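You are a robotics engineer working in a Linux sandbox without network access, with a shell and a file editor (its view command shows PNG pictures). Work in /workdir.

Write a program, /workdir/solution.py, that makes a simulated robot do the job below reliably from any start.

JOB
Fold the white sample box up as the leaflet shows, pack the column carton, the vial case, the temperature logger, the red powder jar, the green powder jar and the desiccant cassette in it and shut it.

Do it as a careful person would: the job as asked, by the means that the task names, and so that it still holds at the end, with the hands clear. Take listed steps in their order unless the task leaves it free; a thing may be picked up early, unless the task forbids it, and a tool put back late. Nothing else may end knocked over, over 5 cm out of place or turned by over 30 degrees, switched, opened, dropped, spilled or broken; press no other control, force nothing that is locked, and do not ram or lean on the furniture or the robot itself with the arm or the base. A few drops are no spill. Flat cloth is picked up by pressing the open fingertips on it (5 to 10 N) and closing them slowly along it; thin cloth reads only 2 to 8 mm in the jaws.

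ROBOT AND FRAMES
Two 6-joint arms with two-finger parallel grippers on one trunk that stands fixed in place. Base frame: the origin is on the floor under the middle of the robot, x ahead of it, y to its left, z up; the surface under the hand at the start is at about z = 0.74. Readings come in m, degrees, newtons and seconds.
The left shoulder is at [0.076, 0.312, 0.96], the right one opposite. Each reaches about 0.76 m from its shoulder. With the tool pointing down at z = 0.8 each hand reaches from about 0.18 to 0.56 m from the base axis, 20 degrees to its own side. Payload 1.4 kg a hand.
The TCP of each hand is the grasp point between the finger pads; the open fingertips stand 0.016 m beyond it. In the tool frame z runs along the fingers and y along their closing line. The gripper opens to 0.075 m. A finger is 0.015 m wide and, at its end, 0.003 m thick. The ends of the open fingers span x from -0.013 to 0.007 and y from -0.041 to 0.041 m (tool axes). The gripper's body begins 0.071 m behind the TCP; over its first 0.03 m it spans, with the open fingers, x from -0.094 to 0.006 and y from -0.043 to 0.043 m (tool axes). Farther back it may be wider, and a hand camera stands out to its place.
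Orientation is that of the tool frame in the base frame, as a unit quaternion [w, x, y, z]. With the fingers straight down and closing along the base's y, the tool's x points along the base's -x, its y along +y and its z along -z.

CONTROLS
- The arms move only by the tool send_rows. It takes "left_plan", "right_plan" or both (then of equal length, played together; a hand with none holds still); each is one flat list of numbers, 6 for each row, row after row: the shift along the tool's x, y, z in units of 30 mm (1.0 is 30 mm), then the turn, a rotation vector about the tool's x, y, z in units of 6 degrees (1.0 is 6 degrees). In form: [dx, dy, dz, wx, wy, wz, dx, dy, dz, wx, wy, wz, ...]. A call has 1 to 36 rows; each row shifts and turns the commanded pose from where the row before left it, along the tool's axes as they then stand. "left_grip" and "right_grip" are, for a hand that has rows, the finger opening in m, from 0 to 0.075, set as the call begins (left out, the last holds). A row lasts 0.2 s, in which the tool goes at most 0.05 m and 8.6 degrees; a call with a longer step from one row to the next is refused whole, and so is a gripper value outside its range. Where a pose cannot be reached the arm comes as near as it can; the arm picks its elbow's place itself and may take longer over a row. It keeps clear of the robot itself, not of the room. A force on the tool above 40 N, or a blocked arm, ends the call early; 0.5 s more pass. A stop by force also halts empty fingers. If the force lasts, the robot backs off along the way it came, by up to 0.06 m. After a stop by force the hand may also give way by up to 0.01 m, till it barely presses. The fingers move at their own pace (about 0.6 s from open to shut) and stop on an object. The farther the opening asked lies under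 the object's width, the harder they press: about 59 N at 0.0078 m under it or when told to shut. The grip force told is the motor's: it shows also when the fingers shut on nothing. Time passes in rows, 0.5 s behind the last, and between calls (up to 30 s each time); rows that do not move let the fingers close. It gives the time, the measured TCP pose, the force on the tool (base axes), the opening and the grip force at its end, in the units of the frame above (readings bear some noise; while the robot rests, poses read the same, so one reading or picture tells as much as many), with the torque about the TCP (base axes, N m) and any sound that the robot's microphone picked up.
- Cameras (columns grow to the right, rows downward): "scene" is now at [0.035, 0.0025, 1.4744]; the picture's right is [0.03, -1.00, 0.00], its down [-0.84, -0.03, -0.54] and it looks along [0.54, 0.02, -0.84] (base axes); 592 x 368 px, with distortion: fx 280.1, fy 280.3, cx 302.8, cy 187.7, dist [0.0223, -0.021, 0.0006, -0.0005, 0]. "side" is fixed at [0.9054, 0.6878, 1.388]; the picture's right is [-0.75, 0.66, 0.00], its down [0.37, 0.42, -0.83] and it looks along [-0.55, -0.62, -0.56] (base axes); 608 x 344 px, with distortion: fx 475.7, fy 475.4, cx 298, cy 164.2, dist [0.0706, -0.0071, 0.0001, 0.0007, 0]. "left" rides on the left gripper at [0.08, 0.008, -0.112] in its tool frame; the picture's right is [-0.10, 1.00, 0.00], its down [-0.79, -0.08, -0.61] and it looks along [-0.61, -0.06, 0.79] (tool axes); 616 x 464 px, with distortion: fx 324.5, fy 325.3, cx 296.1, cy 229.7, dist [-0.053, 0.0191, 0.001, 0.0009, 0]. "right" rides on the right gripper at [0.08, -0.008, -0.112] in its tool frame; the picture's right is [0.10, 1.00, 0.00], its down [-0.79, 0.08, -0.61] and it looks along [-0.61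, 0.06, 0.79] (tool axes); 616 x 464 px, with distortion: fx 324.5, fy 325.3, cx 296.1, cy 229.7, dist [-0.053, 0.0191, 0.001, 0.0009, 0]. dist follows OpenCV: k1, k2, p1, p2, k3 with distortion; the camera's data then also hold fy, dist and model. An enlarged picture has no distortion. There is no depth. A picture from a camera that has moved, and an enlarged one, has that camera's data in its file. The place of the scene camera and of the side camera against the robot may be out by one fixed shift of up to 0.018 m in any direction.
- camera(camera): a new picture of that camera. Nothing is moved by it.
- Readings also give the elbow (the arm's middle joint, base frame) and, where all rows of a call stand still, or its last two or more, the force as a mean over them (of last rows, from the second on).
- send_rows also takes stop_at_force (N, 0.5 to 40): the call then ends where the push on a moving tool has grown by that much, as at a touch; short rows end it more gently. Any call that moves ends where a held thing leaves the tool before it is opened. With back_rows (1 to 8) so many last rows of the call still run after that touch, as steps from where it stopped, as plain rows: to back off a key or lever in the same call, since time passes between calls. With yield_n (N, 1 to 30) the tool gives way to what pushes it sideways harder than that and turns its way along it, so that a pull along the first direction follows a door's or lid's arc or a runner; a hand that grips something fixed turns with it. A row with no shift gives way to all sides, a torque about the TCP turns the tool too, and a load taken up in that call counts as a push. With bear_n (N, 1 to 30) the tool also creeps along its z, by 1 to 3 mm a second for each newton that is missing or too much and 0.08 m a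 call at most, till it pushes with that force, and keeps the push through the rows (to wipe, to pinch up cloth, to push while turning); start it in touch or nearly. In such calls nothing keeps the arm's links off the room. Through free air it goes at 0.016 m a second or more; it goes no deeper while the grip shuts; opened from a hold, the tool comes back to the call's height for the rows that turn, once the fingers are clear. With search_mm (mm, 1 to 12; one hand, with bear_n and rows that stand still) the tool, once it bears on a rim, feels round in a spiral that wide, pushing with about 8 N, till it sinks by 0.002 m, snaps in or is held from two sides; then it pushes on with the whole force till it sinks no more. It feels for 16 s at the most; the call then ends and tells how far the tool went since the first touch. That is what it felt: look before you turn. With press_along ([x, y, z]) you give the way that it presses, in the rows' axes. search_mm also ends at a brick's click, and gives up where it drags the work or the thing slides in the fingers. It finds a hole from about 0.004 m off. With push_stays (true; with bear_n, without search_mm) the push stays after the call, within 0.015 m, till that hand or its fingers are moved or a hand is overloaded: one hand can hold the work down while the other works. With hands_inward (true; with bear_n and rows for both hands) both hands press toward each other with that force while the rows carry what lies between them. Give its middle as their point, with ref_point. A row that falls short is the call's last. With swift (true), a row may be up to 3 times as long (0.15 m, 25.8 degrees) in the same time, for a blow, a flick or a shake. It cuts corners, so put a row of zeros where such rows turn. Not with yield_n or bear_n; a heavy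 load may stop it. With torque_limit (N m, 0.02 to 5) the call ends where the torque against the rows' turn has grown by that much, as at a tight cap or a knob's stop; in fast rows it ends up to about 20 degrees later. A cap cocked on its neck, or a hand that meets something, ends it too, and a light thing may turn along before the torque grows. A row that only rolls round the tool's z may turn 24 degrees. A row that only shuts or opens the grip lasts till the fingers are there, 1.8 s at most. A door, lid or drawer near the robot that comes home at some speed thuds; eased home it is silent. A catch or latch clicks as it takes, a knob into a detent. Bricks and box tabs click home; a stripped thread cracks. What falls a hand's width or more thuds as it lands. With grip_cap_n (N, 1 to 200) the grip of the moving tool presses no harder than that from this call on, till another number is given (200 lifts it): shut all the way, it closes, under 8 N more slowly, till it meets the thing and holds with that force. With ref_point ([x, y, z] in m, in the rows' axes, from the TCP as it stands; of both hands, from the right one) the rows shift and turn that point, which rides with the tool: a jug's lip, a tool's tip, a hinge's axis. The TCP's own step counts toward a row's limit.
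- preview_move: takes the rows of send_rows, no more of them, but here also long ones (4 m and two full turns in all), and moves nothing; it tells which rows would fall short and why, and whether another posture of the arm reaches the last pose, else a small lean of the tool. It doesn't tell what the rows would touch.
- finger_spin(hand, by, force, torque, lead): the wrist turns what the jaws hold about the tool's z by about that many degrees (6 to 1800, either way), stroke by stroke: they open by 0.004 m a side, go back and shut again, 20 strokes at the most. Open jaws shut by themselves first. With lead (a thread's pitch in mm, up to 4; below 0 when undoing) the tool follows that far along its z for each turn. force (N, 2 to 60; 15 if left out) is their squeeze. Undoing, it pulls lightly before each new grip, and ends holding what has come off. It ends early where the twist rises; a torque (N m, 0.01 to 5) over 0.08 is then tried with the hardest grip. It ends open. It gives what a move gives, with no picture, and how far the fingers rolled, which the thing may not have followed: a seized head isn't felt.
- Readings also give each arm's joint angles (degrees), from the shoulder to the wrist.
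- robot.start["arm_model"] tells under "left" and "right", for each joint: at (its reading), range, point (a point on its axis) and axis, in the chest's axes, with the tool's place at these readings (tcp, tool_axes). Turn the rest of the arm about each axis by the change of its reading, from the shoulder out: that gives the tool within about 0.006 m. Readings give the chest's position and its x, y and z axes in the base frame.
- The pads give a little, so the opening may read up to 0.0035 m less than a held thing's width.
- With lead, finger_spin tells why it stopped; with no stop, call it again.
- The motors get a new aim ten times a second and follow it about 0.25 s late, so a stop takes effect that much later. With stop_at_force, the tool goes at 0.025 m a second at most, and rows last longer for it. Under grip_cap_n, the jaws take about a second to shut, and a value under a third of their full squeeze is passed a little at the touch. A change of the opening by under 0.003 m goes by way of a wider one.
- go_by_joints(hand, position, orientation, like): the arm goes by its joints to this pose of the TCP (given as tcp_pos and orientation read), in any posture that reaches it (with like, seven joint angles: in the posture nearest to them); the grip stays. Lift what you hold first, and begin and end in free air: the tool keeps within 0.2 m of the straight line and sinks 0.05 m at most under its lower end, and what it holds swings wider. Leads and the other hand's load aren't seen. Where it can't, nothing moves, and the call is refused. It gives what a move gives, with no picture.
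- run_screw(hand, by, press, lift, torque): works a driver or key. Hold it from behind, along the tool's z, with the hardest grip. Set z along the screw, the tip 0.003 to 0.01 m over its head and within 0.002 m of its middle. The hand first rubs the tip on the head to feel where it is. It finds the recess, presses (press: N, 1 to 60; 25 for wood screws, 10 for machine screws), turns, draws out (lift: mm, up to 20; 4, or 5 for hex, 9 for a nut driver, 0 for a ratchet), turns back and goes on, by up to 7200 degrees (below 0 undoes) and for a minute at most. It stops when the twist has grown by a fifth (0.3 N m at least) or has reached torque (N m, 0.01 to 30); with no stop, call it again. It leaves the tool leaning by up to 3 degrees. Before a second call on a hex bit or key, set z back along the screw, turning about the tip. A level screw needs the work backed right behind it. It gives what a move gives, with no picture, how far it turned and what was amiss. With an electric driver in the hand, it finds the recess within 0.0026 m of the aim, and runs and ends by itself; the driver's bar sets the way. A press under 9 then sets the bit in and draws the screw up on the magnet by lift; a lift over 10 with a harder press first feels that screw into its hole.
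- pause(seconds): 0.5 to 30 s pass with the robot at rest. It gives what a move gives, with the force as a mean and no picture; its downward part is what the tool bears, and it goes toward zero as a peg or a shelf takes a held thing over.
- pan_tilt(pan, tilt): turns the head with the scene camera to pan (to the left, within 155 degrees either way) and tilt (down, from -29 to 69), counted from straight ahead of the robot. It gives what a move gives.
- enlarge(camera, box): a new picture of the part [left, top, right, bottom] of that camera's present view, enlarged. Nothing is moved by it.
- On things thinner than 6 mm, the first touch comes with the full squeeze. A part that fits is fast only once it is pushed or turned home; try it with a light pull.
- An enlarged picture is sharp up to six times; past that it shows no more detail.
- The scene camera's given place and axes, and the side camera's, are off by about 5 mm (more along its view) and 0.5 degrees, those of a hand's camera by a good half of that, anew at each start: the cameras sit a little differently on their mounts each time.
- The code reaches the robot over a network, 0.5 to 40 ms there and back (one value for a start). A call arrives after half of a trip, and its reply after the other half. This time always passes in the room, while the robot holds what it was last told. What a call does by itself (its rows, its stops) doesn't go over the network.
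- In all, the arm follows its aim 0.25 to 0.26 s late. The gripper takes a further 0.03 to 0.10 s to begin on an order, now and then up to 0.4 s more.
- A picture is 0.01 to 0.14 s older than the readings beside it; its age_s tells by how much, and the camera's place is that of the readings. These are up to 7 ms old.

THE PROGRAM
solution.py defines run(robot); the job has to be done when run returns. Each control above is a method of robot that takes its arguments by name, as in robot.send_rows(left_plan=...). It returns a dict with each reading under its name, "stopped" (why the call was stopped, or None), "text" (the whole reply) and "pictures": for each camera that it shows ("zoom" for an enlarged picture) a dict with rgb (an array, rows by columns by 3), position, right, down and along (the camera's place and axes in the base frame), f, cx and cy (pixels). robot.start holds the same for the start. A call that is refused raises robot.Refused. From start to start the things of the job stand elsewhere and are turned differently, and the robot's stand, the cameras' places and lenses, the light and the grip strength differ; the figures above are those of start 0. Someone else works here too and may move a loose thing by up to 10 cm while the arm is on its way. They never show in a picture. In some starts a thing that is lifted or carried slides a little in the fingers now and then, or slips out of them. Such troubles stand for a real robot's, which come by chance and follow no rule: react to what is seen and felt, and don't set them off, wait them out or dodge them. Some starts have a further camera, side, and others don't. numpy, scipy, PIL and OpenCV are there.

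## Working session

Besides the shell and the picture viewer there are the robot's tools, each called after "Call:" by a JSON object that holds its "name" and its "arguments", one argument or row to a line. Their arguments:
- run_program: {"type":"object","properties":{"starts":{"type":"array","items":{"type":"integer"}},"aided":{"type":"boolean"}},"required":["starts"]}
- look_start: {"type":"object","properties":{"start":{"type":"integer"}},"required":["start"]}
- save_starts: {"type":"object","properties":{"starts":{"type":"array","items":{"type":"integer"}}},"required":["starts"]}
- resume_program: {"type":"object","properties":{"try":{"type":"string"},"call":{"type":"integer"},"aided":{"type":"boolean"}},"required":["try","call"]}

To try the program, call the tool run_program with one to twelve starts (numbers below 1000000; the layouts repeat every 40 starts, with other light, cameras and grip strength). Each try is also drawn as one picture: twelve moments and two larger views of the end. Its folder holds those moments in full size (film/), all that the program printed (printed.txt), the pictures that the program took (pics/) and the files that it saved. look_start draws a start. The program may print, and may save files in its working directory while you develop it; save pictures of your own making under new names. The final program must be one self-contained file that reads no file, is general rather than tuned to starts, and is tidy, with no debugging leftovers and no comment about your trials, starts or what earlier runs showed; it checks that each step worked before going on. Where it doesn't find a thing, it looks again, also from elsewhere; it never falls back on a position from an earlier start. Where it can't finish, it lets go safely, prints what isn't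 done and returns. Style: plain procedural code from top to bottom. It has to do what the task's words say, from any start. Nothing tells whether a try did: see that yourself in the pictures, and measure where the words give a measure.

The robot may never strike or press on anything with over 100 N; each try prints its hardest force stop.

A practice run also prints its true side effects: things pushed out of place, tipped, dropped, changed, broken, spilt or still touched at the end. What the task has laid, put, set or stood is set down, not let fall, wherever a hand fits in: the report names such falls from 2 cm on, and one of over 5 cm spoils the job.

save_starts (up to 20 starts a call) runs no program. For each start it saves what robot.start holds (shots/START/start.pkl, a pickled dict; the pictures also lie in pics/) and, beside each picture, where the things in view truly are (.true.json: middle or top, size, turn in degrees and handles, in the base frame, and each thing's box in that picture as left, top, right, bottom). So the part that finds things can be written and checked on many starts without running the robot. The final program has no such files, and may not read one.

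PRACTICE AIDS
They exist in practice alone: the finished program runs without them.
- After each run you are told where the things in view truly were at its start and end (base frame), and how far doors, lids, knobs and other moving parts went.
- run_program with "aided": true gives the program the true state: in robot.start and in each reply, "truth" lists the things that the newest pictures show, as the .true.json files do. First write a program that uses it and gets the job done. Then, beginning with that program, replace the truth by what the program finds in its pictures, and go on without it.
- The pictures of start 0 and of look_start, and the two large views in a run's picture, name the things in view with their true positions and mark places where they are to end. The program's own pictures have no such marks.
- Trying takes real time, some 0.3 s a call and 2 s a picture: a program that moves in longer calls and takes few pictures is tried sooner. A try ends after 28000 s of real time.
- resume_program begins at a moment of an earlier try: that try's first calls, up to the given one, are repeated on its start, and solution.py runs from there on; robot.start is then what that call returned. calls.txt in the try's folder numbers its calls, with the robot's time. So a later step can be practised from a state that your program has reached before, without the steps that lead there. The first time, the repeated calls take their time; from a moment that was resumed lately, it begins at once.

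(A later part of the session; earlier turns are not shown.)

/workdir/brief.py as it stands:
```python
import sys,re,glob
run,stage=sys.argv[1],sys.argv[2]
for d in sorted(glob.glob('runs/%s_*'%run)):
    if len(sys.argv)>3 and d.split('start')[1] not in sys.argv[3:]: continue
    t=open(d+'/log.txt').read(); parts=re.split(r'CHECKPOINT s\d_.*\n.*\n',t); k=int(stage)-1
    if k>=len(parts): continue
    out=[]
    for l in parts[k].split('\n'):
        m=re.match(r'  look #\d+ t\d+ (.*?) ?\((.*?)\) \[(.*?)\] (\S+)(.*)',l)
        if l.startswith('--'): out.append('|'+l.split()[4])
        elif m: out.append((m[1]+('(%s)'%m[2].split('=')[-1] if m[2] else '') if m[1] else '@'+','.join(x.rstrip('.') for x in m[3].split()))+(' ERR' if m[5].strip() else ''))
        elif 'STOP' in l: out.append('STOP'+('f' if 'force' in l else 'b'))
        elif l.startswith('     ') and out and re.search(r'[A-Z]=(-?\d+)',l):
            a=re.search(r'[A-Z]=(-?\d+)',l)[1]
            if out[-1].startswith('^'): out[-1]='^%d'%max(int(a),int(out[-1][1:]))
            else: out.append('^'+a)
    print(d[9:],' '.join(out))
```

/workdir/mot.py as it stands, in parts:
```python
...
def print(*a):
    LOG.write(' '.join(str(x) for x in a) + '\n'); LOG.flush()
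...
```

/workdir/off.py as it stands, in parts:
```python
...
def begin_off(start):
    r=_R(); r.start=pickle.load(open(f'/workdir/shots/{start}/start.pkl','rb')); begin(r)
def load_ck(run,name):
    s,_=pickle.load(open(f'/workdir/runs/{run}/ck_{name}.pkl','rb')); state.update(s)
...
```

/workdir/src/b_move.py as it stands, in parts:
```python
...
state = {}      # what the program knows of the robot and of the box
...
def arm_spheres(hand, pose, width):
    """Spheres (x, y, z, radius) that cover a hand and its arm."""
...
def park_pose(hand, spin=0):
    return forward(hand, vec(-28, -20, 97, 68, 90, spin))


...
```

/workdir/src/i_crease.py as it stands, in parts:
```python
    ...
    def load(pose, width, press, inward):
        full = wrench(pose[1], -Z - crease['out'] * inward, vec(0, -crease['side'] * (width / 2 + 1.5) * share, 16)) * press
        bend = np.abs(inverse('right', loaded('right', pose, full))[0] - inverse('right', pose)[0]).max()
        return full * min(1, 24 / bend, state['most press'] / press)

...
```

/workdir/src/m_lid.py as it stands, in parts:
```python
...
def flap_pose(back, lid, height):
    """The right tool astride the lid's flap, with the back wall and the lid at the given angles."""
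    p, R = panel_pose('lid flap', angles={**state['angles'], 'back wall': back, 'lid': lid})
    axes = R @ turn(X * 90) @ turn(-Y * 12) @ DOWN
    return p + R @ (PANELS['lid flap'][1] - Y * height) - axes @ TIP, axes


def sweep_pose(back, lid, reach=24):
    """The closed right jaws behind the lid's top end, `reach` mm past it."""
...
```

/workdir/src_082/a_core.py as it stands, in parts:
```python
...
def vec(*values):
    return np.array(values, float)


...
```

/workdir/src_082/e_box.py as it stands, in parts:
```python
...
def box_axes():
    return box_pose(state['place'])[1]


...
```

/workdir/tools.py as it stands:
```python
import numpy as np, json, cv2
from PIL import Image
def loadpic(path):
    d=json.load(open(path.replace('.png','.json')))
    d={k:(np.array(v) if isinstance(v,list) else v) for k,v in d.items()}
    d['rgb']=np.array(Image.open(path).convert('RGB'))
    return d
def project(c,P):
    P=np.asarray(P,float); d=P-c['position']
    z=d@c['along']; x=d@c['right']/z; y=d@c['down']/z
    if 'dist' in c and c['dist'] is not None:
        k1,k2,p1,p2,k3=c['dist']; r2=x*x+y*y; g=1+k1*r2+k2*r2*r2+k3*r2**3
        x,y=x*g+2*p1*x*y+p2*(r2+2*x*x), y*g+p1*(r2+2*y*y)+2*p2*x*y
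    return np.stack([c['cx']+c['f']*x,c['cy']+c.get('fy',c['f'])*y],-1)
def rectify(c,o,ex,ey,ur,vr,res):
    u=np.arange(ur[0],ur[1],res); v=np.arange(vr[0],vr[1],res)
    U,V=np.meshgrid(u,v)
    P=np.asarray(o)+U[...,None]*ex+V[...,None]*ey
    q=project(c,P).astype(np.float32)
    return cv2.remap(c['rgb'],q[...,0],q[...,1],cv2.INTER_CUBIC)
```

```bash
cd /workdir && python3 brief.py 083 2; python3 brief.py 083 3; grep -h "CHECKPOINT s[1-4]" runs/083_*/log.txt | awk '{printf "%s %s | ", $2,$4} NR%4==0{print ""}'; sed -n '/CHECKPOINT s3/,/CHECKPOINT s4/p' runs/082_start2/log.txt | tail -32
```

```text
start0 @389,-194,-7 @364,-197,-6 @358,-197,-6 |1 ^0 nS=32 nFE=-2 nBE=8 ERR nS=77 nFE=-0 nBE=0 ERR @390,-232,-2 ERR @443,-54,-4 ERR
start1 |1 ^43 nS=18 nFE=2 nBE=0(0) |1 ^67 nS=34 nFE=0 nBE=-2(0) |1 ^130 nS=76 nFE=-0 nBE=0(0) |1 ^146 nS=85 nFE=-11 nBE=-10(-10) |-1 ^45 fS=15 fFE=4 fBE=2(0) |-1 ^72 fS=28 fFE=8 fBE=6(0) |-1 ^126 fS=71 fFE=-0 fBE=-0(0) |-1 ^143 fS=84 fFE=-6 fBE=-5(-5)
start11 @366,-138,10 |-1 ^40 nS=16 nFE=2 nBE=1(0) |-1 ^63 nS=32 nFE=0 nBE=1(0) |-1 ^130 nS=73 nFE=0 nBE=0(0) |-1 ^147 nS=85 nFE=-11 nBE=-10(-10) |-1 ^22 fS=11 fFE=4 fBE=2 |-1 ^52 fS=24 fFE=5 fBE=2 |-1 ^98 fS=60 fFE=0 fBE=2 |-1 ^138 fS=81 fFE=0 fBE=0 |-1 ^130 STOPf ^110 fS=82 fFE=-4 fBE=-1 |-1 ^151 fS=88 fFE=-20 fBE=-18
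start12 |1 ^44 nS=18 nFE=2 nBE=-2 |1 ^70 nS=36 nFE=1 nBE=0 |1 ^131 nS=72 nFE=-1 nBE=-1 |1 ^147 nS=84 nFE=-12 nBE=-10 |-1 ^37 fS=12 fFE=2 fBE=-2(0) |-1 ^57 fS=26 fFE=4 fBE=-6(0) |-1 ^120 fS=70 fFE=-0 fBE=-0(0) |-1 ^141 fS=82 fFE=4 fBE=2(1) |-1 ^144 fS=85 fFE=-6 fBE=-6(-6)
start15 @451,-264,18 |1 ^21 nS=15 nFE=-1 nBE=0(0) @425,-277,18 |1 ^52 nS=26 nFE=-1 nBE=0(0) |1 ^120 nS=67 nFE=-0 nBE=0(0) |1 ^70 STOPf ^68 nS=66 nFE=-1 nBE=0(0) |-1 ^71 STOPf ^68 nS=67 nFE=0 nBE=0(0) |1 ^70 STOPf ^68 nS=67 nFE=0 nBE=0(0) |-1 ^144 nS=83 nFE=-3 nBE=-3(-3) |-1 ^24 fS=8 fFE=3 fBE=2 |-1 ^46 fS=19 fFE=2 fBE=1 |-1 ^53 STOPf ^28 fS=24 fFE=2 fBE=2 |-1 ^121 fS=68 fFE=0 fBE=0 |-1 ^137 fS=80 fFE=-1 fBE=-1(-0) |1 ^144 fS=84 fFE=-8 fBE=-7(-8)
start17 |1 ^38 nS=16 nFE=1 nBE=0(0) |1 ^57 nS=29 nFE=0 nBE=-1(0) |1 ^122 nS=69 nFE=-1 nBE=-1(0) |1 ^143 nS=83 nFE=-5 nBE=-5(-5) |1 ^149 nS=87 nFE=-15 nBE=-14(-15) |-1 ^24 STOPf ^18 fS=18 fFE=0 fBE=1 |-1 ^59 fS=39 fFE=6 fBE=-1 |-1 ^122 fS=72 fFE=-2 fBE=-2(0) |-1 ^143 fS=84 fFE=-7 fBE=-6(-6)
start3 @413,-271,2 |1 ^20 nS=13 nFE=-2 nBE=0(0) |1 ^50 nS=24 nFE=-2 nBE=0(0) @390,-297,3 |1 ^64 nS=32 nFE=-0 nBE=0(0) |1 ^120 nS=66 nFE=-4 nBE=0(0) @370,-258,-24 |1 ^142 nS=82 nFE=-1 nBE=0(0) |1 ^150 nS=87 nFE=-16 nBE=-14(-15) |-1 ^37 fS=16 fFE=1 fBE=2(0) |-1 ^41 STOPf ^24 fS=16 fFE=6 fBE=5(0) |-1 ^55 fS=41 fFE=-10 fBE=-5(0) |-1 STOPf ^3 fS=12 fFE=2 fBE=0(1) |-1 ^51 fS=15 fFE=6 fBE=5(1) |-1 STOPf ^22 fS=15 fFE=4 fBE=4(1) |-1 ^120 fS=68 fFE=0 fBE=0(1) |-1 ^142 fS=83 fFE=-3 fBE=-4(-3) |-1 ^148 fS=88 fFE=-14 fBE=-14(-14)
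start4 @451,-168,9 |1 ^42 nS=18 nFE=1 nBE=1(0) @393,-234,9 |1 ^60 nS=32 nFE=-2 nBE=-0(0) |1 ^121 nS=67 nFE=0 nBE=0(0) |1 ^137 nS=80 nFE=-1 nBE=-1(-0) @376,-281,9 |1 ^147 nS=86 nFE=-11 nBE=-10(-10) |-1 ^24 fS=9 fFE=1 fBE=2(0) |-1 ^34 STOPf ^14 fS=15 fFE=3 fBE=0(0) |-1 ^42 fS=29 fFE=0 fBE=-1(0) |-1 ^109 fS=58 fFE=0 fBE=1(0) |-1 ^136 fS=80 fFE=-1 fBE=-1(-1) |-1 ^145 fS=86 fFE=-10 fBE=-10(-10)
start5 @418,-210,2 @411,-220,1 |1 ^37 nS=14 nFE=-1 nBE=-0(0) @390,-243,2 |1 ^58 nS=30 nFE=0 nBE=0(0) |1 ^124 nS=69 nFE=0 nBE=0(0) |1 ^142 nS=82 nFE=0 nBE=1(1) |1 ^149 nS=87 nFE=-16 nBE=-15(-15) |-1 ^23 STOPf ^17 fS=12 fFE=4 fBE=4(0) |-1 ^56 fS=26 fFE=3 fBE=2(0) |-1 ^96 fS=54 fFE=-1 fBE=-2(0) |-1 ^121 fS=70 fFE=0 fBE=1(0) |-1 ^145 fS=86 fFE=-11 fBE=-11(-11)
start6 @461,-283,4 @458,-319,3 |1 ^37 nS=14 nFE=-2 nBE=1(0) @416,-294,4 |1 ^54 nS=27 nFE=-2 nBE=0(0) |1 ^122 nS=68 nFE=0 nBE=0(0) |1 ^139 nS=80 nFE=0 nBE=0(0) |1 ^147 nS=86 nFE=-11 nBE=-10(-11) |-1 ^6 fS=6 fFE=0 fBE=-0 |-1 ^44 fS=14 fFE=0 fBE=4 |-1 ^46 STOPf ^27 fS=32 fFE=-4 fBE=-2(0) |-1 ^69 fS=36 fFE=2 fBE=-0(0) |-1 ^123 fS=69 fFE=2 fBE=1(0) |-1 ^140 fS=81 fFE=1 fBE=-0(1) |-1 ^147 fS=86 fFE=-14 fBE=-13(-13)
start8 @404,-170,22 |1 ^39 nS=16 nFE=-3 nBE=-1(0) |1 ^56 nS=28 nFE=-3 nBE=0(0) |1 ^124 nS=69 nFE=-4 nBE=-3(0) |1 ^73 STOPf ^70 nS=68 nFE=-0 nBE=1(0) |-1 ^74 STOPf ^70 nS=69 nFE=-4 nBE=0(0) |1 ^144 nS=83 nFE=-0 nBE=-0(-1) |-1 ^38 fS=9 fFE=4 fBE=3 |-1 ^56 fS=34 fFE=-6 fBE=-3 |-1 ^101 fS=57 fFE=-2 fBE=-2 |-1 ^136 fS=79 fFE=-1 fBE=-2 |-1 ^148 fS=88 fFE=-17 fBE=-16
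start9 @375,-199,2 |1 ^21 nS=14 nFE=0 nBE=1(0) |1 ^55 nS=26 nFE=1 nBE=0(0) |1 ^123 nS=70 nFE=0 nBE=-0(0) |1 ^143 nS=83 nFE=-5 nBE=-4(-4) |1 ^150 nS=87 nFE=-18 nBE=-16(-17) |-1 ^23 STOPf ^14 fS=12 fFE=3 fBE=2 |-1 ^49 fS=21 fFE=3 fBE=1 |-1 ^50 STOPf ^31 fS=27 fFE=1 fBE=2 |-1 ^122 fS=70 fFE=0 fBE=-1 |-1 ^143 fS=84 fFE=-5 fBE=-5(-5)
start0 @403,-280,-0 ERR @439,-150,-1 ERR @390,-231,-2 ERR @443,-55,-4 ERR
start1 nFE=87 @366,-201,-8 nBE=83(85) fBE=85(87) fFE=66 ERR fFE=78 fFE=78 fFE=88
start11 @366,-168,8 nFE=86 nBE=85(87) fBE=86(86) fFE=86
start12 @366,-201,-0 nFE=88 nBE=84(86) fBE=85(86) fFE=87
start15 @425,-256,8 nFE=86(85) nBE=85(87) fBE=85(86) fFE=86
start17 nFE=86 nBE=84(86) fBE=85(86) @389,-200,0 fFE=87
start3 @376,-280,-1 nFE=86(84) @368,-260,7 nBE=85(86) fBE=86(87) fFE=86
start4 @411,-313,0 @428,-287,-0 nFE=85(85) nBE=85(87) fBE=86(86) @386,-285,-0 fFE=87
start5 @368,-258,0 nFE=86 @372,-258,-1 nBE=85(87) fBE=86(86) fFE=86
start6 @414,-286,-0 @424,-258,-0 nFE=86(86) nBE=85(87) fBE=85(86) fFE=87
start8 nFE=85(84) nBE=84(86) fBE=85(86) fFE=86
start9 @364,-198,1 nFE=86 nBE=85(87) fBE=86(86) fFE=86
s1_34 49.0 | s2_71 130.9 | s3_81 171.9 | s4_97 215.9 | 
s1_34 49.8 | s2_136 269.1 | s3_197 437.3 | s4_532 1110.0 | 
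s1_34 49.2 | s2_166 346.2 | s3_214 473.5 | s4_520 1099.4 | 
s1_34 50.5 | s2_148 298.6 | s3_199 434.8 | s4_536 1096.7 | 
s1_34 49.7 | s2_207 429.3 | s3_256 579.1 | s4_593 1257.9 | 
s1_34 50.2 | s2_146 305.2 | s3_195 433.6 | s4_543 1133.2 | 
s1_34 50.2 | s2_241 513.3 | s3_301 712.8 | s4_694 1484.6 | 
s1_32 46.5 | s2_193 426.5 | s3_264 629.2 | s4_644 1391.8 | 
s1_34 49.4 | s2_180 388.7 | s3_240 536.5 | s4_587 1227.8 | 
s1_34 50.8 | s2_205 437.9 | s3_267 627.1 | s4_572 1246.9 | 
s1_32 47.3 | s2_174 374.1 | s3_214 483.7 | s4_585 1215.6 | 
s1_34 50.4 | s2_166 338.0 | s3_215 464.1 | s4_591 1219.9 | 
     roll d15 o61 r31 f24 F=50 b0
     draw d13 o61 r31 f28 F=50 b0
  look #322 t722 F=26 () [ 370. -264.   -8.] 0.37 
  make room -25 [ 380. -200.   -8.] 13
  look #332 t744  () [ 385. -202.   -8.] 0.32 
     roll d22 o60 r20 f24 F=57 b1
#339 F80 d18.7 o50.1 r31.4 g1 F=66 T=2 I=64 nS=82 fS=84 nFE=85 fFE=86 [-1. -8. -1.]
  look #344 t771 F=36 T=5 I=61 () [ 382. -213.   -9.] 0.30 
     roll d27 o56 r20 f24 F=68 b-1
#351 F80 d25.6 o52.8 r30.6 g0 F=80 T=1 I=61 nS=82 fS=82 nFE=88 fFE=88 [ 2. -1.  1.]
  look #356 t802 F=44 T=28 I=33 () [ 384. -215.   -9.] 0.29 
CHECKPOINT front356 t 802.5
#362 F58 d26.7 o60.8 r12.7 g0 F=58 T=2 I=65 nS=82 fS=81 nFE=85 fFE=86 [ 1. -1. -0.]
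#363 F73 d26.5 o54.9 r24.3 g0 F=75 T=1 I=62 nS=82 fS=81 nFE=87 fFE=86 [ 1. -1. -0.]
#364 F85 d27.0 o50.8 r34.6 g0 F=88 T=1 I=62 nS=82 fS=81 nFE=89 fFE=89 [ 1. -1. -0.]
#367 goal 57,61 at 62,58 roll27 F [ 0. -2. -5.] o46 g1 F=88 T=4 I=85 nS=82 fS=81 nFE=89 fFE=89 [ 1. -1. -0.]
#368 goal 57,53 at 63,47 roll27 F [-0. -2. -8.] o46 g1 F=88 T=7 I=105 nS=82 fS=82 nFE=89 fFE=89 [ 1. -1. -0.]
#369 goal 60,43 at 65,40 roll27 F [ -0.   1. -10.] o46 g2 F=90 T=10 I=115 nS=83 fS=83 nFE=90 fFE=90 [ 1. -1. -0.]
#370 goal 65,36 at 66,39 roll28 F [ -0.   3. -10.] o47 g4 F=90 T=11 I=116 nS=84 fS=84 nFE=90 fFE=90 [ 1. -1. -0.]
#371 goal 72,30 at 66,39 roll24 F [  0.   5. -11.] o47 g4 F=90 T=11 I=118 nS=84 fS=84 nFE=90 fFE=90 [ 1. -1. -0.]
#373 goal 0,1 at 72,35 roll14 F [  0.   0. -13.] o18 g51 F=90 T=24 I=122 nS=86 fS=85 nFE=90 fFE=90 [ 1.  0. -0.]
#375 goal 78,34 at 80,32 roll3 F [-2. -0. -3.] o8 g51 F=91 T=57 I=122 nS=88 fS=88 nFE=90 fFE=90 [14. -4. -0.]
#376 goal 74,32 at 77,28 roll1 F [-1.  0. -2.] o22 g2 F=88 T=43 I=108 nS=88 fS=88 nFE=89 fFE=89 [ 8.  8. -0.]
#377 goal 74,14 at 83,2 roll0 F [-1.  0. -7.] o22 g1 F=90 T=46 I=117 nS=88 fS=87 nFE=90 fFE=90 [ 7. 15. -0.]
#378 goal 79,14 at 89,2 roll-1 F [-1. -1. -5.] o9 g42 F=91 T=58 I=122 nS=88 fS=88 nFE=90 fFE=90 [ 8.  9. -0.]
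#385 goal 0,29 at 89,3 roll-1 F [-0. -0. -1.] o9 g8 F=90 T=67 I=112 nS=88 fS=88 nFE=90 fFE=90 [8. 8. 1.]
#386 goal 15,0 at 86,3 roll-1 F [-0. -0. -0.] o15 g0 F=90 T=70 I=108 nS=88 fS=88 nFE=90 fFE=90 [8. 8. 1.]
#387 goal 26,0 at 82,5 roll-1 F [-0. -1. -2.] o26 g0 F=90 T=70 I=108 nS=88 fS=88 nFE=90 fFE=90 [8. 8. 1.]
#388 goal 0,0 at 89,3 roll-1 F [-0. -0. -0.] o9 g34 F=90 T=71 I=109 nS=88 fS=88 nFE=90 fFE=90 [8. 8. 1.]
  #389 TEXT ['heard: click, click']
  look #395 t895 F=90 T=85 I=94 () [ 393. -206.   -9.] 0.25 
CHECKPOINT s4_395 t 895.4
```

```bash
cd /workdir && nproc; ls runs/083_start15; sed -n '/CHECKPOINT s1/,/CHECKPOINT s2/p' runs/083_start15/log.txt | cut -c1-150 | sed -n 1,75p
```

```text
2
calls.txt
ck_front364.pkl
ck_front389.pkl
ck_front410.pkl
ck_front437.pkl
ck_front456.pkl
ck_front481.pkl
ck_front501.pkl
ck_front526.pkl
ck_front547.pkl
ck_front581.pkl
ck_s1_34.pkl
ck_s2_207.pkl
ck_s3_256.pkl
ck_s4_593.pkl
ck_s5_726.pkl
ck_trouble592.pkl
film
film.png
log.txt
looks
pics
printed.txt
solution.py
CHECKPOINT s1_34 t 49.7
   real 127 cpu 10
  make room -1 [ 440.  -256.    17.2] 3
  shifted drag
  look #41 t72  () [ 451. -264.   18.] 0.51 
  make room 2 [ 452.  -284.    17.8] 3
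-- near wall side 1 a0 room 2 P25
     firm d3 o54 r-2 f24 g13 nS=0 b1
     roll d2 o53 r16 f28 g15 nS=21 b1
     roll d-1 o28 r33 f24 g0 nS=15 b-1
  look #54 t100 nS=15 nFE=-1 nBE=0 (nS=15 nFE=0 nBE=0) [ 452. -264.   18.] 0.51 
  make room 2 [ 416.  -284.    17.9] 10
  shifted drag
  look #61 t115  () [ 425. -277.   18.] 0.49 
-- near wall side 1 a15 room 8 P25
     roll d11 o58 r15 f26 g12 nS=36 b-1
     roll d7 o51 r31 f25 g7 nS=52 b-3
  look #73 t140 nS=26 nFE=-1 nBE=0 (nS=26 nFE=0 nBE=0) [ 427. -276.   18.] 0.49 
-- near wall side 1 a26 room 8 P25
     roll d15 o56 r16 f25 g8 nS=51 b-1
     roll d14 o42 r30 f22 g0 nS=84 b-1
     draw d13 o24 r31 f26 g0 nS=107 b-1
     draw d13 o13 r30 f22 g4 nS=120 b-3
  look #87 t169 nS=67 nFE=-0 nBE=0 (nS=68 nFE=0 nBE=0) [ 430. -276.   18.] 0.44 
-- near wall side 1 a67 room 7 P25
     flat 77 d41 o74 r27 f22 g0 nS=70 b-0
  #93 STOP row 2 (right hand): the force on the tool passed its limit  of 4
     stop d41 o71 r27 f1 g1 nS=68 b-1
  look #97 t186 nS=66 nFE=-1 nBE=0 (nS=68 nFE=0 nBE=0) [ 432. -276.   18.] 0.44 
-- near wall side -1 a66 room 5 P18
     flat 77 d41 o74 r26 f20 g0 nS=71 b-0
  #103 STOP row 2 (right hand): the force on the tool passed its limit  of 5
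     stop d41 o71 r26 f1 g0 nS=68 b-1
  look #107 t204 nS=67 nFE=0 nBE=0 (nS=68 nFE=0 nBE=0) [ 434. -276.   17.] 0.45 
-- near wall side 1 a67 room 6 P18
     flat 77 d41 o74 r26 f22 g0 nS=70 b-1
  #113 STOP row 2 (right hand): the force on the tool passed its limit  of 4
     stop d38 o70 r27 f1 g0 nS=68 b-2
  look #117 t225 nS=67 nFE=0 nBE=0 (nS=68 nFE=0 nBE=0) [ 436. -275.   17.] 0.44 
-- near wall side -1 a67 room 4 P18
     flat 77 d43 o74 r26 f20 g0 nS=72 b0
     flat 112 d41 o46 r31 f18 g0 nS=110 b-1
     flat 132 d39 o32 r35 f22 g0 nS=129 b-2
     shift d38 o32 r33 f20 g0 nS=129 b-2
     flat 161 d31 o18 r36 f19 g7 nS=144 b-3
  look #130 t253 nS=83 nFE=-3 nBE=-3 (nS=84 nFE=-2 nBE=-3) [ 439. -275.   17.] 0.48 
-- far wall side -1 a0 room 13 P25
     firm d11 o56 r-4 f25 g11 fS=0 b0
     roll d10 o55 r16 f22 g10 fS=24 b0
     roll d7 o0 r30 f12 g3 fS=9 b0
  look #143 t285 fS=8 fFE=3 fBE=2 () [ 439. -274.   17.] 0.49 
-- far wall side -1 a8 room 13 P25
     firm d7 o45 r-4 f25 g12 fS=9 b-6
     roll d5 o45 r17 f20 g14 fS=29 b-6
     roll d8 o44 r34 f19 g11 fS=46 b-8
  look #156 t314 fS=19 fFE=2 fBE=1 () [ 432. -278.   18.] 0.49 
-- far wall side -1 a19 room 15 P25
     roll d24 o62 r15 f22 g8 fS=49 b0
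     roll d17 o41 r31 f12 g13 fS=53 b-18
  #165 STOP row 1 (right hand): the force on the tool passed its limit  of 2
     stop d16 o47 r31 f1 g0 fS=28 b-18
  look #169 t340 fS=24 fFE=2 fBE=2 () [ 414. -286.   20.] 0.48 
-- far wall side -1 a24 room 13 P18
     roll d25 o26 r13 f21 g3 fS=100 b0
     roll d24 o25 r30 f17 g0 fS=115 b0
     draw d23 o18 r31 f13 g2 fS=121 b-2
  look #182 t368 fS=68 fFE=0 fBE=0 () [ 412. -288.   20.] 0.43 
-- far wall side -1 a68 room 13 P20
     flat 77 d55 o74 r27 f21 g0 fS=87 b1
     flat 112 d52 o52 r31 f18 g0 fS=110 b-1
     flat 132 d49 o38 r36 f12 g0 fS=124 b-5
     shift d51 o38 r32 f19 g0 fS=122 b-5
     flat 149 d50 o28 r34 f18 g2 fS=137 b-7
  look #195 t400 fS=80 fFE=-1 fBE=-1 (fBE=-0) [ 405. -291.   21.] 0.45 
-- far wall side 1 a80 room 18 P22
```

```bash
cd /workdir && cat t15.py | head -40; for s in 17 1 12 11; do echo == $s; sed -n '/CHECKPOINT s6/,$p' runs/083_start$s/log.txt | cut -c1-170 | head -24; done
```

```text
exec(open('off.py').read())
begin_off(11); load_ck('083_start11',[os.path.basename(f)[3:-4] for f in sorted(glob.glob('runs/083_start11/ck_front*'))][0])
ref=np.array(Image.open('runs/083_start11/looks/p0329_side.png').convert('RGB'))
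for f in glob.glob('runs/083_start11/pics/*_zoom.png'):
    im=np.array(Image.open(f).convert('RGB'))
    if im.shape==ref.shape and np.abs(im.astype(int)-ref).mean()<0.5: break
pic=loadpic(f); v=make_view(pic,given_pose(pic)); state['place']=vec(392,-201,0)
p,R=bite_pose(front_crease(),32.3,54.2,34.3)
sc=3; im=cv2.resize(v['rgb'],None,fx=sc,fy=sc,interpolation=cv2.INTER_CUBIC); im=(255*(im/255)**0.6).astype(np.uint8)
corner=project(v,on_box(103,88,0)); off=vec(147.5,289)-corner; print(off)
def px(P): return ((project(v,P)+off+0.5)*sc-0.5)
def line(a,b,col): cv2.line(im,tuple(px(a).astype(int).tolist()),tuple(px(b).astype(int).tolist()),col,1)
y=27.1
for x in range(-100,11,10): line(p+R@vec(x,y,16),p+R@vec(x,y,-84),(255,0,0) if x%50==0 else (255,255,0))
for z in range(16,-85,-10): line(p+R@vec(-100,y,z),p+R@vec(10,y,z),(255,0,0) if (z-16)%50==0 else (255,255,0))
A={**state['angles'],'far wall':78,'front wall':91}; state['angles']=A
for n in ('far wall','front wall'):
    c=panel_corners(n)
    for a,b in zip(c,np.roll(c,1,0)): line(a,b,(0,255,255))
Image.fromarray(im[150:950,150:1250]).save('v/a.png')
== 17
CHECKPOINT s6_695 t 1467.7
   real 3229 cpu 143
  look #696 t1468  () [ 380. -118.   -0.] 0.36 
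  spot #699 colum hand 2.2 [-2.4 -4.2  1.4] 
  grasp column carton [-92.  26.   0.   0.   6.] 38.0
  down [-0.8 -0.1  1.3] [ 0.4 -0.6 -1.8]
  look #714 t1502  () [ 370. -125.    3.] 0.28 
  look #715 t1502  () [ 370. -125.    3.] 0.23 
TIMEOUT in packing
== 1
CHECKPOINT s6_689 t 1446.8
   real 3255 cpu 150
  look #690 t1447  () [ 354. -147.    8.] 0.29 
  spot #693 colum hand 2.3 [-1.4 -2.5  0.4] 
  grasp column carton [-82.  26.   0.   0.   0.] 51.0
  down [-0.3 -1.2  4.1] [ 1.1 -1.4 -4. ]
  look #708 t1482  () [ 345. -154.   10.] 0.29 
  spot #711 colum hand 2.3 [-0.4 -9.7  1.5] 
  grasp column carton [-83.  26.   0.   0.   0.] 24.0
  down [-0.  -0.7  0.6] [-0.1 -0.6 -1.9]
  look #725 t1510  () [ 348. -154.   10.] 0.23 
  look #726 t1510  () [ 348. -155.   10.] 0.19 
  spot #729 vial  hand 2.1 [-0.3  5.  -1.1] 
  grasp vial case [-92.  26.   0.   0.   0.] 35.0
TIMEOUT in packing
== 12
CHECKPOINT s6_726 t 1499.7
   real 3288 cpu 150
  look #727 t1500  () [ 356. -118.   -1.] 0.26 
  spot #730 colum hand 1.6 [-0.4 -0.7  0.6] 
  grasp column carton [-84.  26.   0.   0.   6.] 33.0
  down [-0.   1.   1.8] [ 0.4 -0.9 -2.9]
  look #743 t1532  () [ 344. -132.    2.] 0.21 
  look #744 t1532  () [ 344. -132.    2.] 0.16 
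TIMEOUT in packing
== 11
CHECKPOINT s6_674 t 1432.4
   real 3184 cpu 147
  look #675 t1432  () [ 369. -119.   -0.] 0.30 
  spot #678 colum hand 2.7 [-2.  -4.2  0.7] 
  grasp column carton [-94.  26.   0.   0.   6.] 36.0
  down [15.9 -6.7 22.1] [ 0.3 -1.7 -8.9]
  look #693 t1466  () [402. -80.  -1.] -0.16 ERR [ 78.8 178.2  18.5]
  look #694 t1466  () [ 320. -256.  -19.] 0.10 
TROUBLE the box was lost from view nS~77 fS=86 nFE~85 fFE~85 nBE=86 fBE=86 F~57 T~4 I~63 B=43 nW=94 fW=96 LF=76 box [ 323. -258.  -19.] 
CHECKPOINT trouble694 t 1466.3
  look #695 t1466  () [400. -80.  -1.] -0.16 ERR [ 77.5 177.8  18.4]
  look #696 t1466  () [ 320. -256.  -19.] 0.10 
TROUBLE again the box was lost from view
CHECKPOINT s7_696 t 1466.3
   real 3357 cpu 194
TIMEOUT in shutting the lid
```

```bash
cd /workdir && cat off.py; python3 - <<'E'
from PIL import Image
import glob
ims=[Image.open(glob.glob(f'shots/{s}/pics/*scene.png')[0]).convert('RGB').resize((395,245)) for s in range(20)]
M=Image.new('RGB',(395*4,245*5))
for i,im in enumerate(ims): M.paste(im,(395*(i%4),245*(i//4)))
M.save('v/a.png')
E
```

```text
import glob,pickle,os,json
for _f in sorted(glob.glob('/workdir/src/*.py')): exec(compile(open(_f).read(),_f,'exec'))
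from tools import loadpic
from PIL import Image
np.set_printoptions(suppress=True,linewidth=200,precision=1)
class _R: pass
def begin_off(start):
    r=_R(); r.start=pickle.load(open(f'/workdir/shots/{start}/start.pkl','rb')); begin(r)
def load_ck(run,name):
    s,_=pickle.load(open(f'/workdir/runs/{run}/ck_{name}.pkl','rb')); state.update(s)
def view_off(path):
    pic=loadpic(path); kind=os.path.basename(path)[4:-4]
    if kind in HANDS:
        read=compose(given_pose(pic),invert(state['mount'][kind]))
        v=make_view(pic,hand_camera_pose(kind,to_true(kind,read))); v.update(hand=kind,read=read)
    else:
        v=make_view(pic,nudged(given_pose(pic),state['scene_error'])); v['given']=given_pose(pic)
    return v
def dots(im,px,col,r=1):
    for q in np.clip(px,-999,9999): cv2.circle(im,(int(round(q[0])),int(round(q[1]))),r,col,-1)
def grid(ims,cols,path='/workdir/v/a.png',sc=1):
    h=max(i.shape[0] for i in ims); w=max(i.shape[1] for i in ims)
    W=np.zeros((h*((len(ims)+cols-1)//cols),w*cols,3),np.uint8)
    for k,i in enumerate(ims): W[(k//cols)*h:(k//cols)*h+i.shape[0],(k%cols)*w:(k%cols)*w+i.shape[1]]=i
    if sc!=1: W=cv2.resize(W,None,fx=sc,fy=sc,interpolation=cv2.INTER_AREA)
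    Image.fromarray(W).save(path)
```

View /workdir/v/a.png

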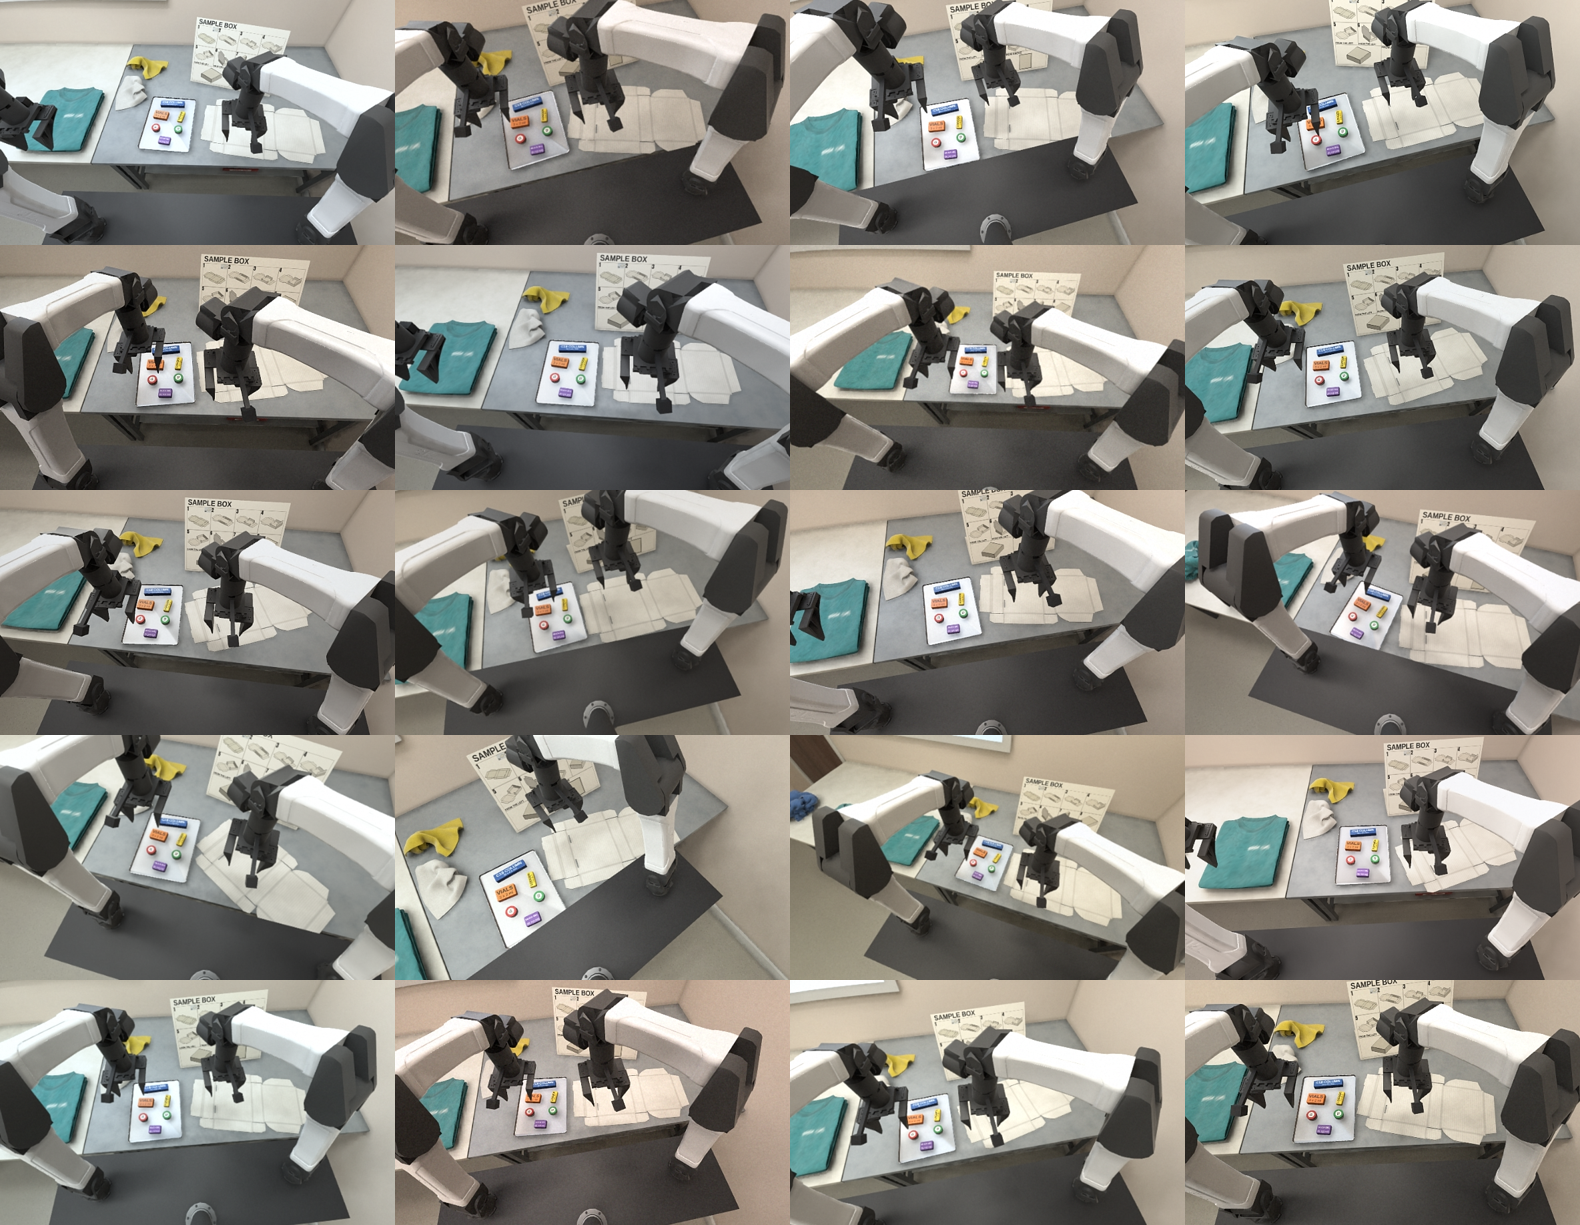

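```bash
cd /workdir && python3 - <<'E'
exec(open('off.py').read())
for st in range(20):
    T={t['name']:t for ff in glob.glob(f'shots/{st}/pics/*.true.json') for t in (lambda d:d if isinstance(d,list) else d.get('things',d))(json.load(open(ff)))}
    if st==0: print(list(T))
    f=lambda n: (np.array(T[n]['centre'][:2])*1e3).round() if n in T else None
    print(st,f('white sample box'),round(T['white sample box']['yaw']%360-180),[ (n[:5],f(n), round(T[n].get('yaw',0))) for n in T if 'tray' in n or 'leaf' in n or 'vial' in n or 'colu' in n])
E
sed -n '/CHECKPOINT s5/,/CHECKPOINT s6/p' runs/083_start12/log.txt | cut -c1-170; cat runs/083_start12/printed.txt | tail -5
```

```text
['white sample box', 'column carton', 'white sample box inside', 'vial case', 'temperature logger', 'red powder jar', 'green powder jar', 'desiccant cassette', 'white sample box right side', 'white sample box right front ear', 'white sample box right back ear', 'white sample box front wall', 'white sample box wall top', 'white sample box inner wall', 'white sample box back wall', 'white sample box right lid wing']
0 [ 489. -189.] -7 [('colum', array([602., 150.]), -91), ('vial ', array([535., 197.]), -100)]
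1 [ 371. -174.] -16 [('colum', array([503., 162.]), -82), ('vial ', array([430., 198.]), -91), ('steel', array([404., 154.]), -85)]
2 [ 322. -243.] -16 [('colum', array([437., 100.]), -89), ('vial ', array([369., 144.]), -98), ('steel', array([338., 103.]), -92)]
3 [ 431. -240.] 2 [('colum', array([526., 111.]), -82), ('vial ', array([452., 146.]), -91), ('steel', array([426., 102.]), -85)]
4 [ 511. -155.] 8 [('colum', array([575., 173.]), -81), ('vial ', array([501., 207.]), -90), ('steel', array([475., 162.]), -84)]
5 [ 461. -167.] 1 [('colum', array([527., 152.]), -87), ('vial ', array([457., 194.]), -96)]
6 [ 487. -218.] 5 [('colum', array([581.,  99.]), -86), ('vial ', array([510., 140.]), -95), ('steel', array([481.,  98.]), -89)]
7 [ 436. -177.] 11 [('colum', array([554., 166.]), -84), ('vial ', array([482., 204.]), -93), ('steel', array([454., 161.]), -87)]
8 [464. -75.] 21 [('colum', array([524., 259.]), -82), ('vial ', array([451., 294.]), -91), ('steel', array([425., 250.]), -85)]
9 [ 343. -204.] 2 [('colum', array([458., 114.]), -82), ('vial ', array([384., 151.]), -91), ('steel', array([358., 106.]), -85)]
10 [ 456. -221.] -10 [('colum', array([529., 105.]), -84), ('vial ', array([457., 143.]), -93)]
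11 [ 356. -125.] 11 [('colum', array([427., 193.]), -94), ('vial ', array([363., 244.]), -103), ('steel', array([328., 206.]), -97)]
12 [387. -58.] -33 [('colum', array([480., 268.]), -84), ('vial ', array([408., 306.]), -93), ('steel', array([381., 262.]), -87)]
13 [ 339. -260.] -19 [('colum', array([426.,  48.]), -92), ('vial ', array([360.,  96.]), -101)]
14 [ 446. -108.] -1 [('colum', array([551., 200.]), -90), ('vial ', array([483., 246.]), -99), ('steel', array([451., 206.]), -93)]
15 [ 470. -282.] 17 [('colum', array([583.,  62.]), -87), ('vial ', array([513., 104.]), -96)]
16 [ 394. -183.] -10 [('colum', array([474., 171.]), -86), ('vial ', array([403., 212.]), -95), ('steel', array([374., 169.]), -89)]
17 [ 433. -177.] -5 [('colum', array([537., 143.]), -93), ('vial ', array([471., 191.]), -102), ('steel', array([437., 152.]), -96)]
18 [ 445. -143.] 14 [('colum', array([525., 204.]), -84), ('vial ', array([452., 241.]), -93), ('steel', array([425., 198.]), -87)]
19 [ 435. -107.] -13 [('colum', array([519., 212.]), -87), ('vial ', array([449., 254.]), -96), ('steel', array([419., 212.]), -90)]
CHECKPOINT s5_689 t 1399.7
   real 3067 cpu 138
  make room -67 [ 356. -116.    0.] 16
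  shifted wall
  look #699 t1421  () [ 356. -117.   -1.] 0.26 
  #710 TEXT ['the right forearm leant on something, up to 12 N']
  #710 STOP row 8 (right hand): the force on the tool passed its limit  of 8
  look #715 t1460 B=20 L=-6 (B=16 L=-1) [ 354. -118.   -1.] 0.24 
  #719 TEXT ['the right forearm leant on something, up to 5 N']
  look #726 t1500 B=45 L=-6 (B=42 L=0) [ 355. -118.   -1.] 0.24 
CHECKPOINT s6_726 t 1499.7
```

```bash
cd /workdir && for s in 3 9 5; do echo == $s; sed -n '/-- far wall/,/CHECKPOINT s2/p' runs/083_start$s/log.txt | cut -c1-100 | grep -v flat | head -$([ $s = 3 ] && echo 38 || echo 19); done
```

```text
== 3
-- far wall side -1 a0 room 15 P25
     firm d9 o46 r-4 f24 g11 fS=0 b-9
     roll d9 o45 r16 f23 g15 fS=20 b-9
     roll d11 o44 r34 f22 g12 fS=37 b-13
  look #146 t327 fS=16 fFE=1 fBE=2 (fBE=0) [ 362. -252.  -24.] 0.46 
-- far wall side -1 a16 room 15 P25
     roll d25 o63 r16 f21 g10 fS=41 b-3
  #153 STOP row 8 (right hand): the force on the tool passed its limit  of 8
     stop d18 o50 r31 f1 g0 fS=24 b-15
  look #157 t347 fS=16 fFE=6 fBE=5 (fBE=0) [ 348. -246.  -23.] 0.42 
-- far wall side -1 a16 room 19 P20
     roll d23 o58 r16 f19 g7 fS=51 b-3
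     roll d20 o42 r30 f18 g13 fS=53 b-21
     draw d21 o42 r31 f22 g12 fS=55 b-21
  look #170 t372 fS=41 fFE=-10 fBE=-5 (fBE=0) [ 328. -240.  -22.] 0.41 
-- far wall side -1 a41 room 20 P22
  #175 STOP row 4 (right hand): the force on the tool passed its limit  of 4
     stop d22 o65 r1 f1 g0 fS=3 b0
  look #179 t389 fS=12 fFE=2 fBE=0 (fBE=1) [ 332. -239.  -21.] 0.43 
-- far wall side -1 a12 room 21 P20
     firm d14 o58 r-3 f21 g11 fS=13 b-0
     roll d9 o44 r16 f18 g16 fS=33 b-9
     roll d9 o43 r34 f21 g13 fS=51 b-10
  look #192 t413 fS=15 fFE=6 fBE=5 (fBE=1) [ 323. -236.  -21.] 0.40 
-- far wall side -1 a15 room 21 P22
  #197 STOP row 3 (right hand): the force on the tool passed its limit  of 3
     stop d24 o68 r-2 f0 g0 fS=22 b-2
  look #201 t429 fS=15 fFE=4 fBE=4 (fBE=1) [ 321. -236.  -21.] 0.41 
-- far wall side -1 a15 room 21 P19
     roll d26 o62 r15 f19 g8 fS=51 b-0
     roll d25 o53 r30 f20 g4 fS=76 b-1
     draw d20 o35 r31 f16 g0 fS=94 b-4
     draw d20 o16 r30 f19 g0 fS=115 b-4
     draw d20 o13 r30 f20 g0 fS=120 b-4
  look #216 t458 fS=68 fFE=0 fBE=0 (fS=68 fBE=1) [ 318. -235.  -20.] 0.38 
-- far wall side -1 a68 room 22 P21
     shift d53 o39 r32 f21 g0 fS=129 b-3
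  look #229 t487 fS=83 fFE=-3 fBE=-4 (fS=84 fBE=-3) [ 315. -234.  -20.] 0.42 
== 9
-- far wall side -1 a0 room 16 P25
     firm d13 o58 r-3 f26 g14 fS=0 b-0
     roll d15 o57 r16 f26 g14 fS=23 b-0
  #112 STOP row 7 (right hand): the force on the tool passed its limit  of 12
     stop d10 o53 r30 f1 g0 fS=14 b-5
  look #116 t234 fS=12 fFE=3 fBE=2 () [ 370. -196.    3.] 0.38 
-- far wall side -1 a12 room 17 P22
     firm d11 o54 r-3 f23 g12 fS=13 b0
     roll d9 o50 r16 f24 g11 fS=36 b-1
     roll d7 o43 r34 f20 g11 fS=49 b-8
  look #129 t259 fS=21 fFE=3 fBE=1 () [ 362. -198.    3.] 0.39 
-- far wall side -1 a21 room 19 P24
     roll d26 o61 r15 f23 g7 fS=50 b-0
  #136 STOP row 7 (right hand): the force on the tool passed its limit  of 10
     stop d16 o49 r30 f5 g0 fS=31 b-9
  look #140 t280 fS=27 fFE=1 fBE=2 () [ 350. -199.    5.] 0.39 
-- far wall side -1 a27 room 21 P20
     roll d26 o53 r15 f20 g6 fS=64 b1
     roll d23 o26 r29 f23 g0 fS=109 b1
== 5
-- far wall side -1 a0 room 15 P25
     firm d12 o55 r-4 f26 g14 fS=0 b-0
     roll d12 o54 r16 f26 g14 fS=23 b-0
  #126 STOP row 12 (right hand): the force on the tool passed its limit of 12
     stop d6 o47 r35 f1 g0 fS=17 b-5
  look #130 t272 fS=12 fFE=4 fBE=4 (fBE=0) [ 382. -243.    3.] 0.38 
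-- far wall side -1 a12 room 15 P22
     firm d11 o53 r-3 f23 g13 fS=17 b-0
     roll d2 o43 r17 f21 g14 fS=38 b-2
     roll d1 o43 r34 f17 g11 fS=56 b-2
  look #143 t299 fS=26 fFE=3 fBE=2 (fBE=0) [ 379. -244.    3.] 0.38 
-- far wall side -1 a26 room 16 P24
     roll d24 o52 r15 f21 g8 fS=56 b-3
     roll d17 o26 r30 f11 g2 fS=96 b-8
  look #155 t325 fS=54 fFE=-1 fBE=-2 (fBE=0) [ 371. -245.    4.] 0.35 
-- far wall side -1 a54 room 17 P25
     shift d38 o29 r32 f21 g0 fS=110 b-14
  look #168 t358 fS=70 fFE=0 fBE=1 (fBE=0) [ 356. -249.    5.] 0.36 
-- far wall side -1 a70 room 20 P25
```

```bash
cd /workdir && python3 - <<'E'
exec(open('off.py').read())
begin_off(12); load_ck('083_start12','s6_726'); state['angles'].update({'back wall':0,'lid':0})
def ext(p): 
    s=arm_spheres('right',p,10); i=np.argmin(s[:,1]-s[:,3]); return round(s[i,1]-s[i,3]),i
for st in ((14,0),(16,-1),(22,6),(35,12),(55,14),(75,14),(90,17),(40,0)):
    p,R=sweep_pose(*st); behind=box_axes()@-Y*28
    print(st,ext((p,R)),ext((p+behind,R)),ext((p+behind-R[:,2]*30+Z*50,R)),ext((p+box_axes()@vec(0,-45,15),R)))
for a in ((0,0,90),(0,0,16),(22,14,16),(45,14,16),(24,3,16)): print(a,ext(flap_pose(*a)))
print(ext(park_pose('right')),ext(park_pose('right',80)),ext(park_pose('right',-55)))
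E
sed -n 700,722p runs/083_start12/calls.txt | cut -c1-150
```

```text
(14, 0) (-605, np.int64(23)) (-635, np.int64(23)) (-657, np.int64(23)) (-653, np.int64(23))
(16, -1) (-604, np.int64(23)) (-634, np.int64(23)) (-656, np.int64(23)) (-651, np.int64(23))
(22, 6) (-588, np.int64(23)) (-618, np.int64(23)) (-640, np.int64(23)) (-636, np.int64(23))
(35, 12) (-547, np.int64(23)) (-578, np.int64(23)) (-600, np.int64(23)) (-596, np.int64(23))
(55, 14) (-449, np.int64(23)) (-482, np.int64(23)) (-501, np.int64(23)) (-502, np.int64(23))
(75, 14) (-344, np.int64(23)) (-377, np.int64(23)) (-391, np.int64(23)) (-397, np.int64(23))
(90, 17) (-346, np.int64(14)) (-346, np.int64(14)) (-348, np.int64(14)) (-345, np.int64(14))
(40, 0) (-561, np.int64(23)) (-591, np.int64(23)) (-613, np.int64(23)) (-609, np.int64(23))
(0, 0, 90) (-567, np.int64(23))
(0, 0, 16) (-544, np.int64(23))
(22, 14, 16) (-392, np.int64(1))
(45, 14, 16) (-330, np.int64(10))
(24, 3, 16) (-421, np.int64(3))
(-471, np.int64(2)) (-470, np.int64(6)) (-492, np.int64(9))
700 1422.6 s go_by_joints
701 1426.6 s send_rows
702 1429.8 s send_rows
703 1432.0 s send_rows
704 1433.7 s send_rows
705 1434.6 s send_rows
706 1437.3 s send_rows
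707 1444.9 s send_rows
708 1447.7 s send_rows
709 1450.1 s send_rows
710 1452.5 s send_rows
711 1454.3 s send_rows
712 1455.0 s go_by_joints
713 1455.7 s go_by_joints
714 1459.5 s send_rows
715 1459.6 s enlarge
716 1467.3 s send_rows
717 1470.6 s send_rows
718 1473.6 s send_rows
719 1475.7 s send_rows
720 1483.5 s send_rows
721 1487.4 s send_rows
722 1492.5 s send_rows
```

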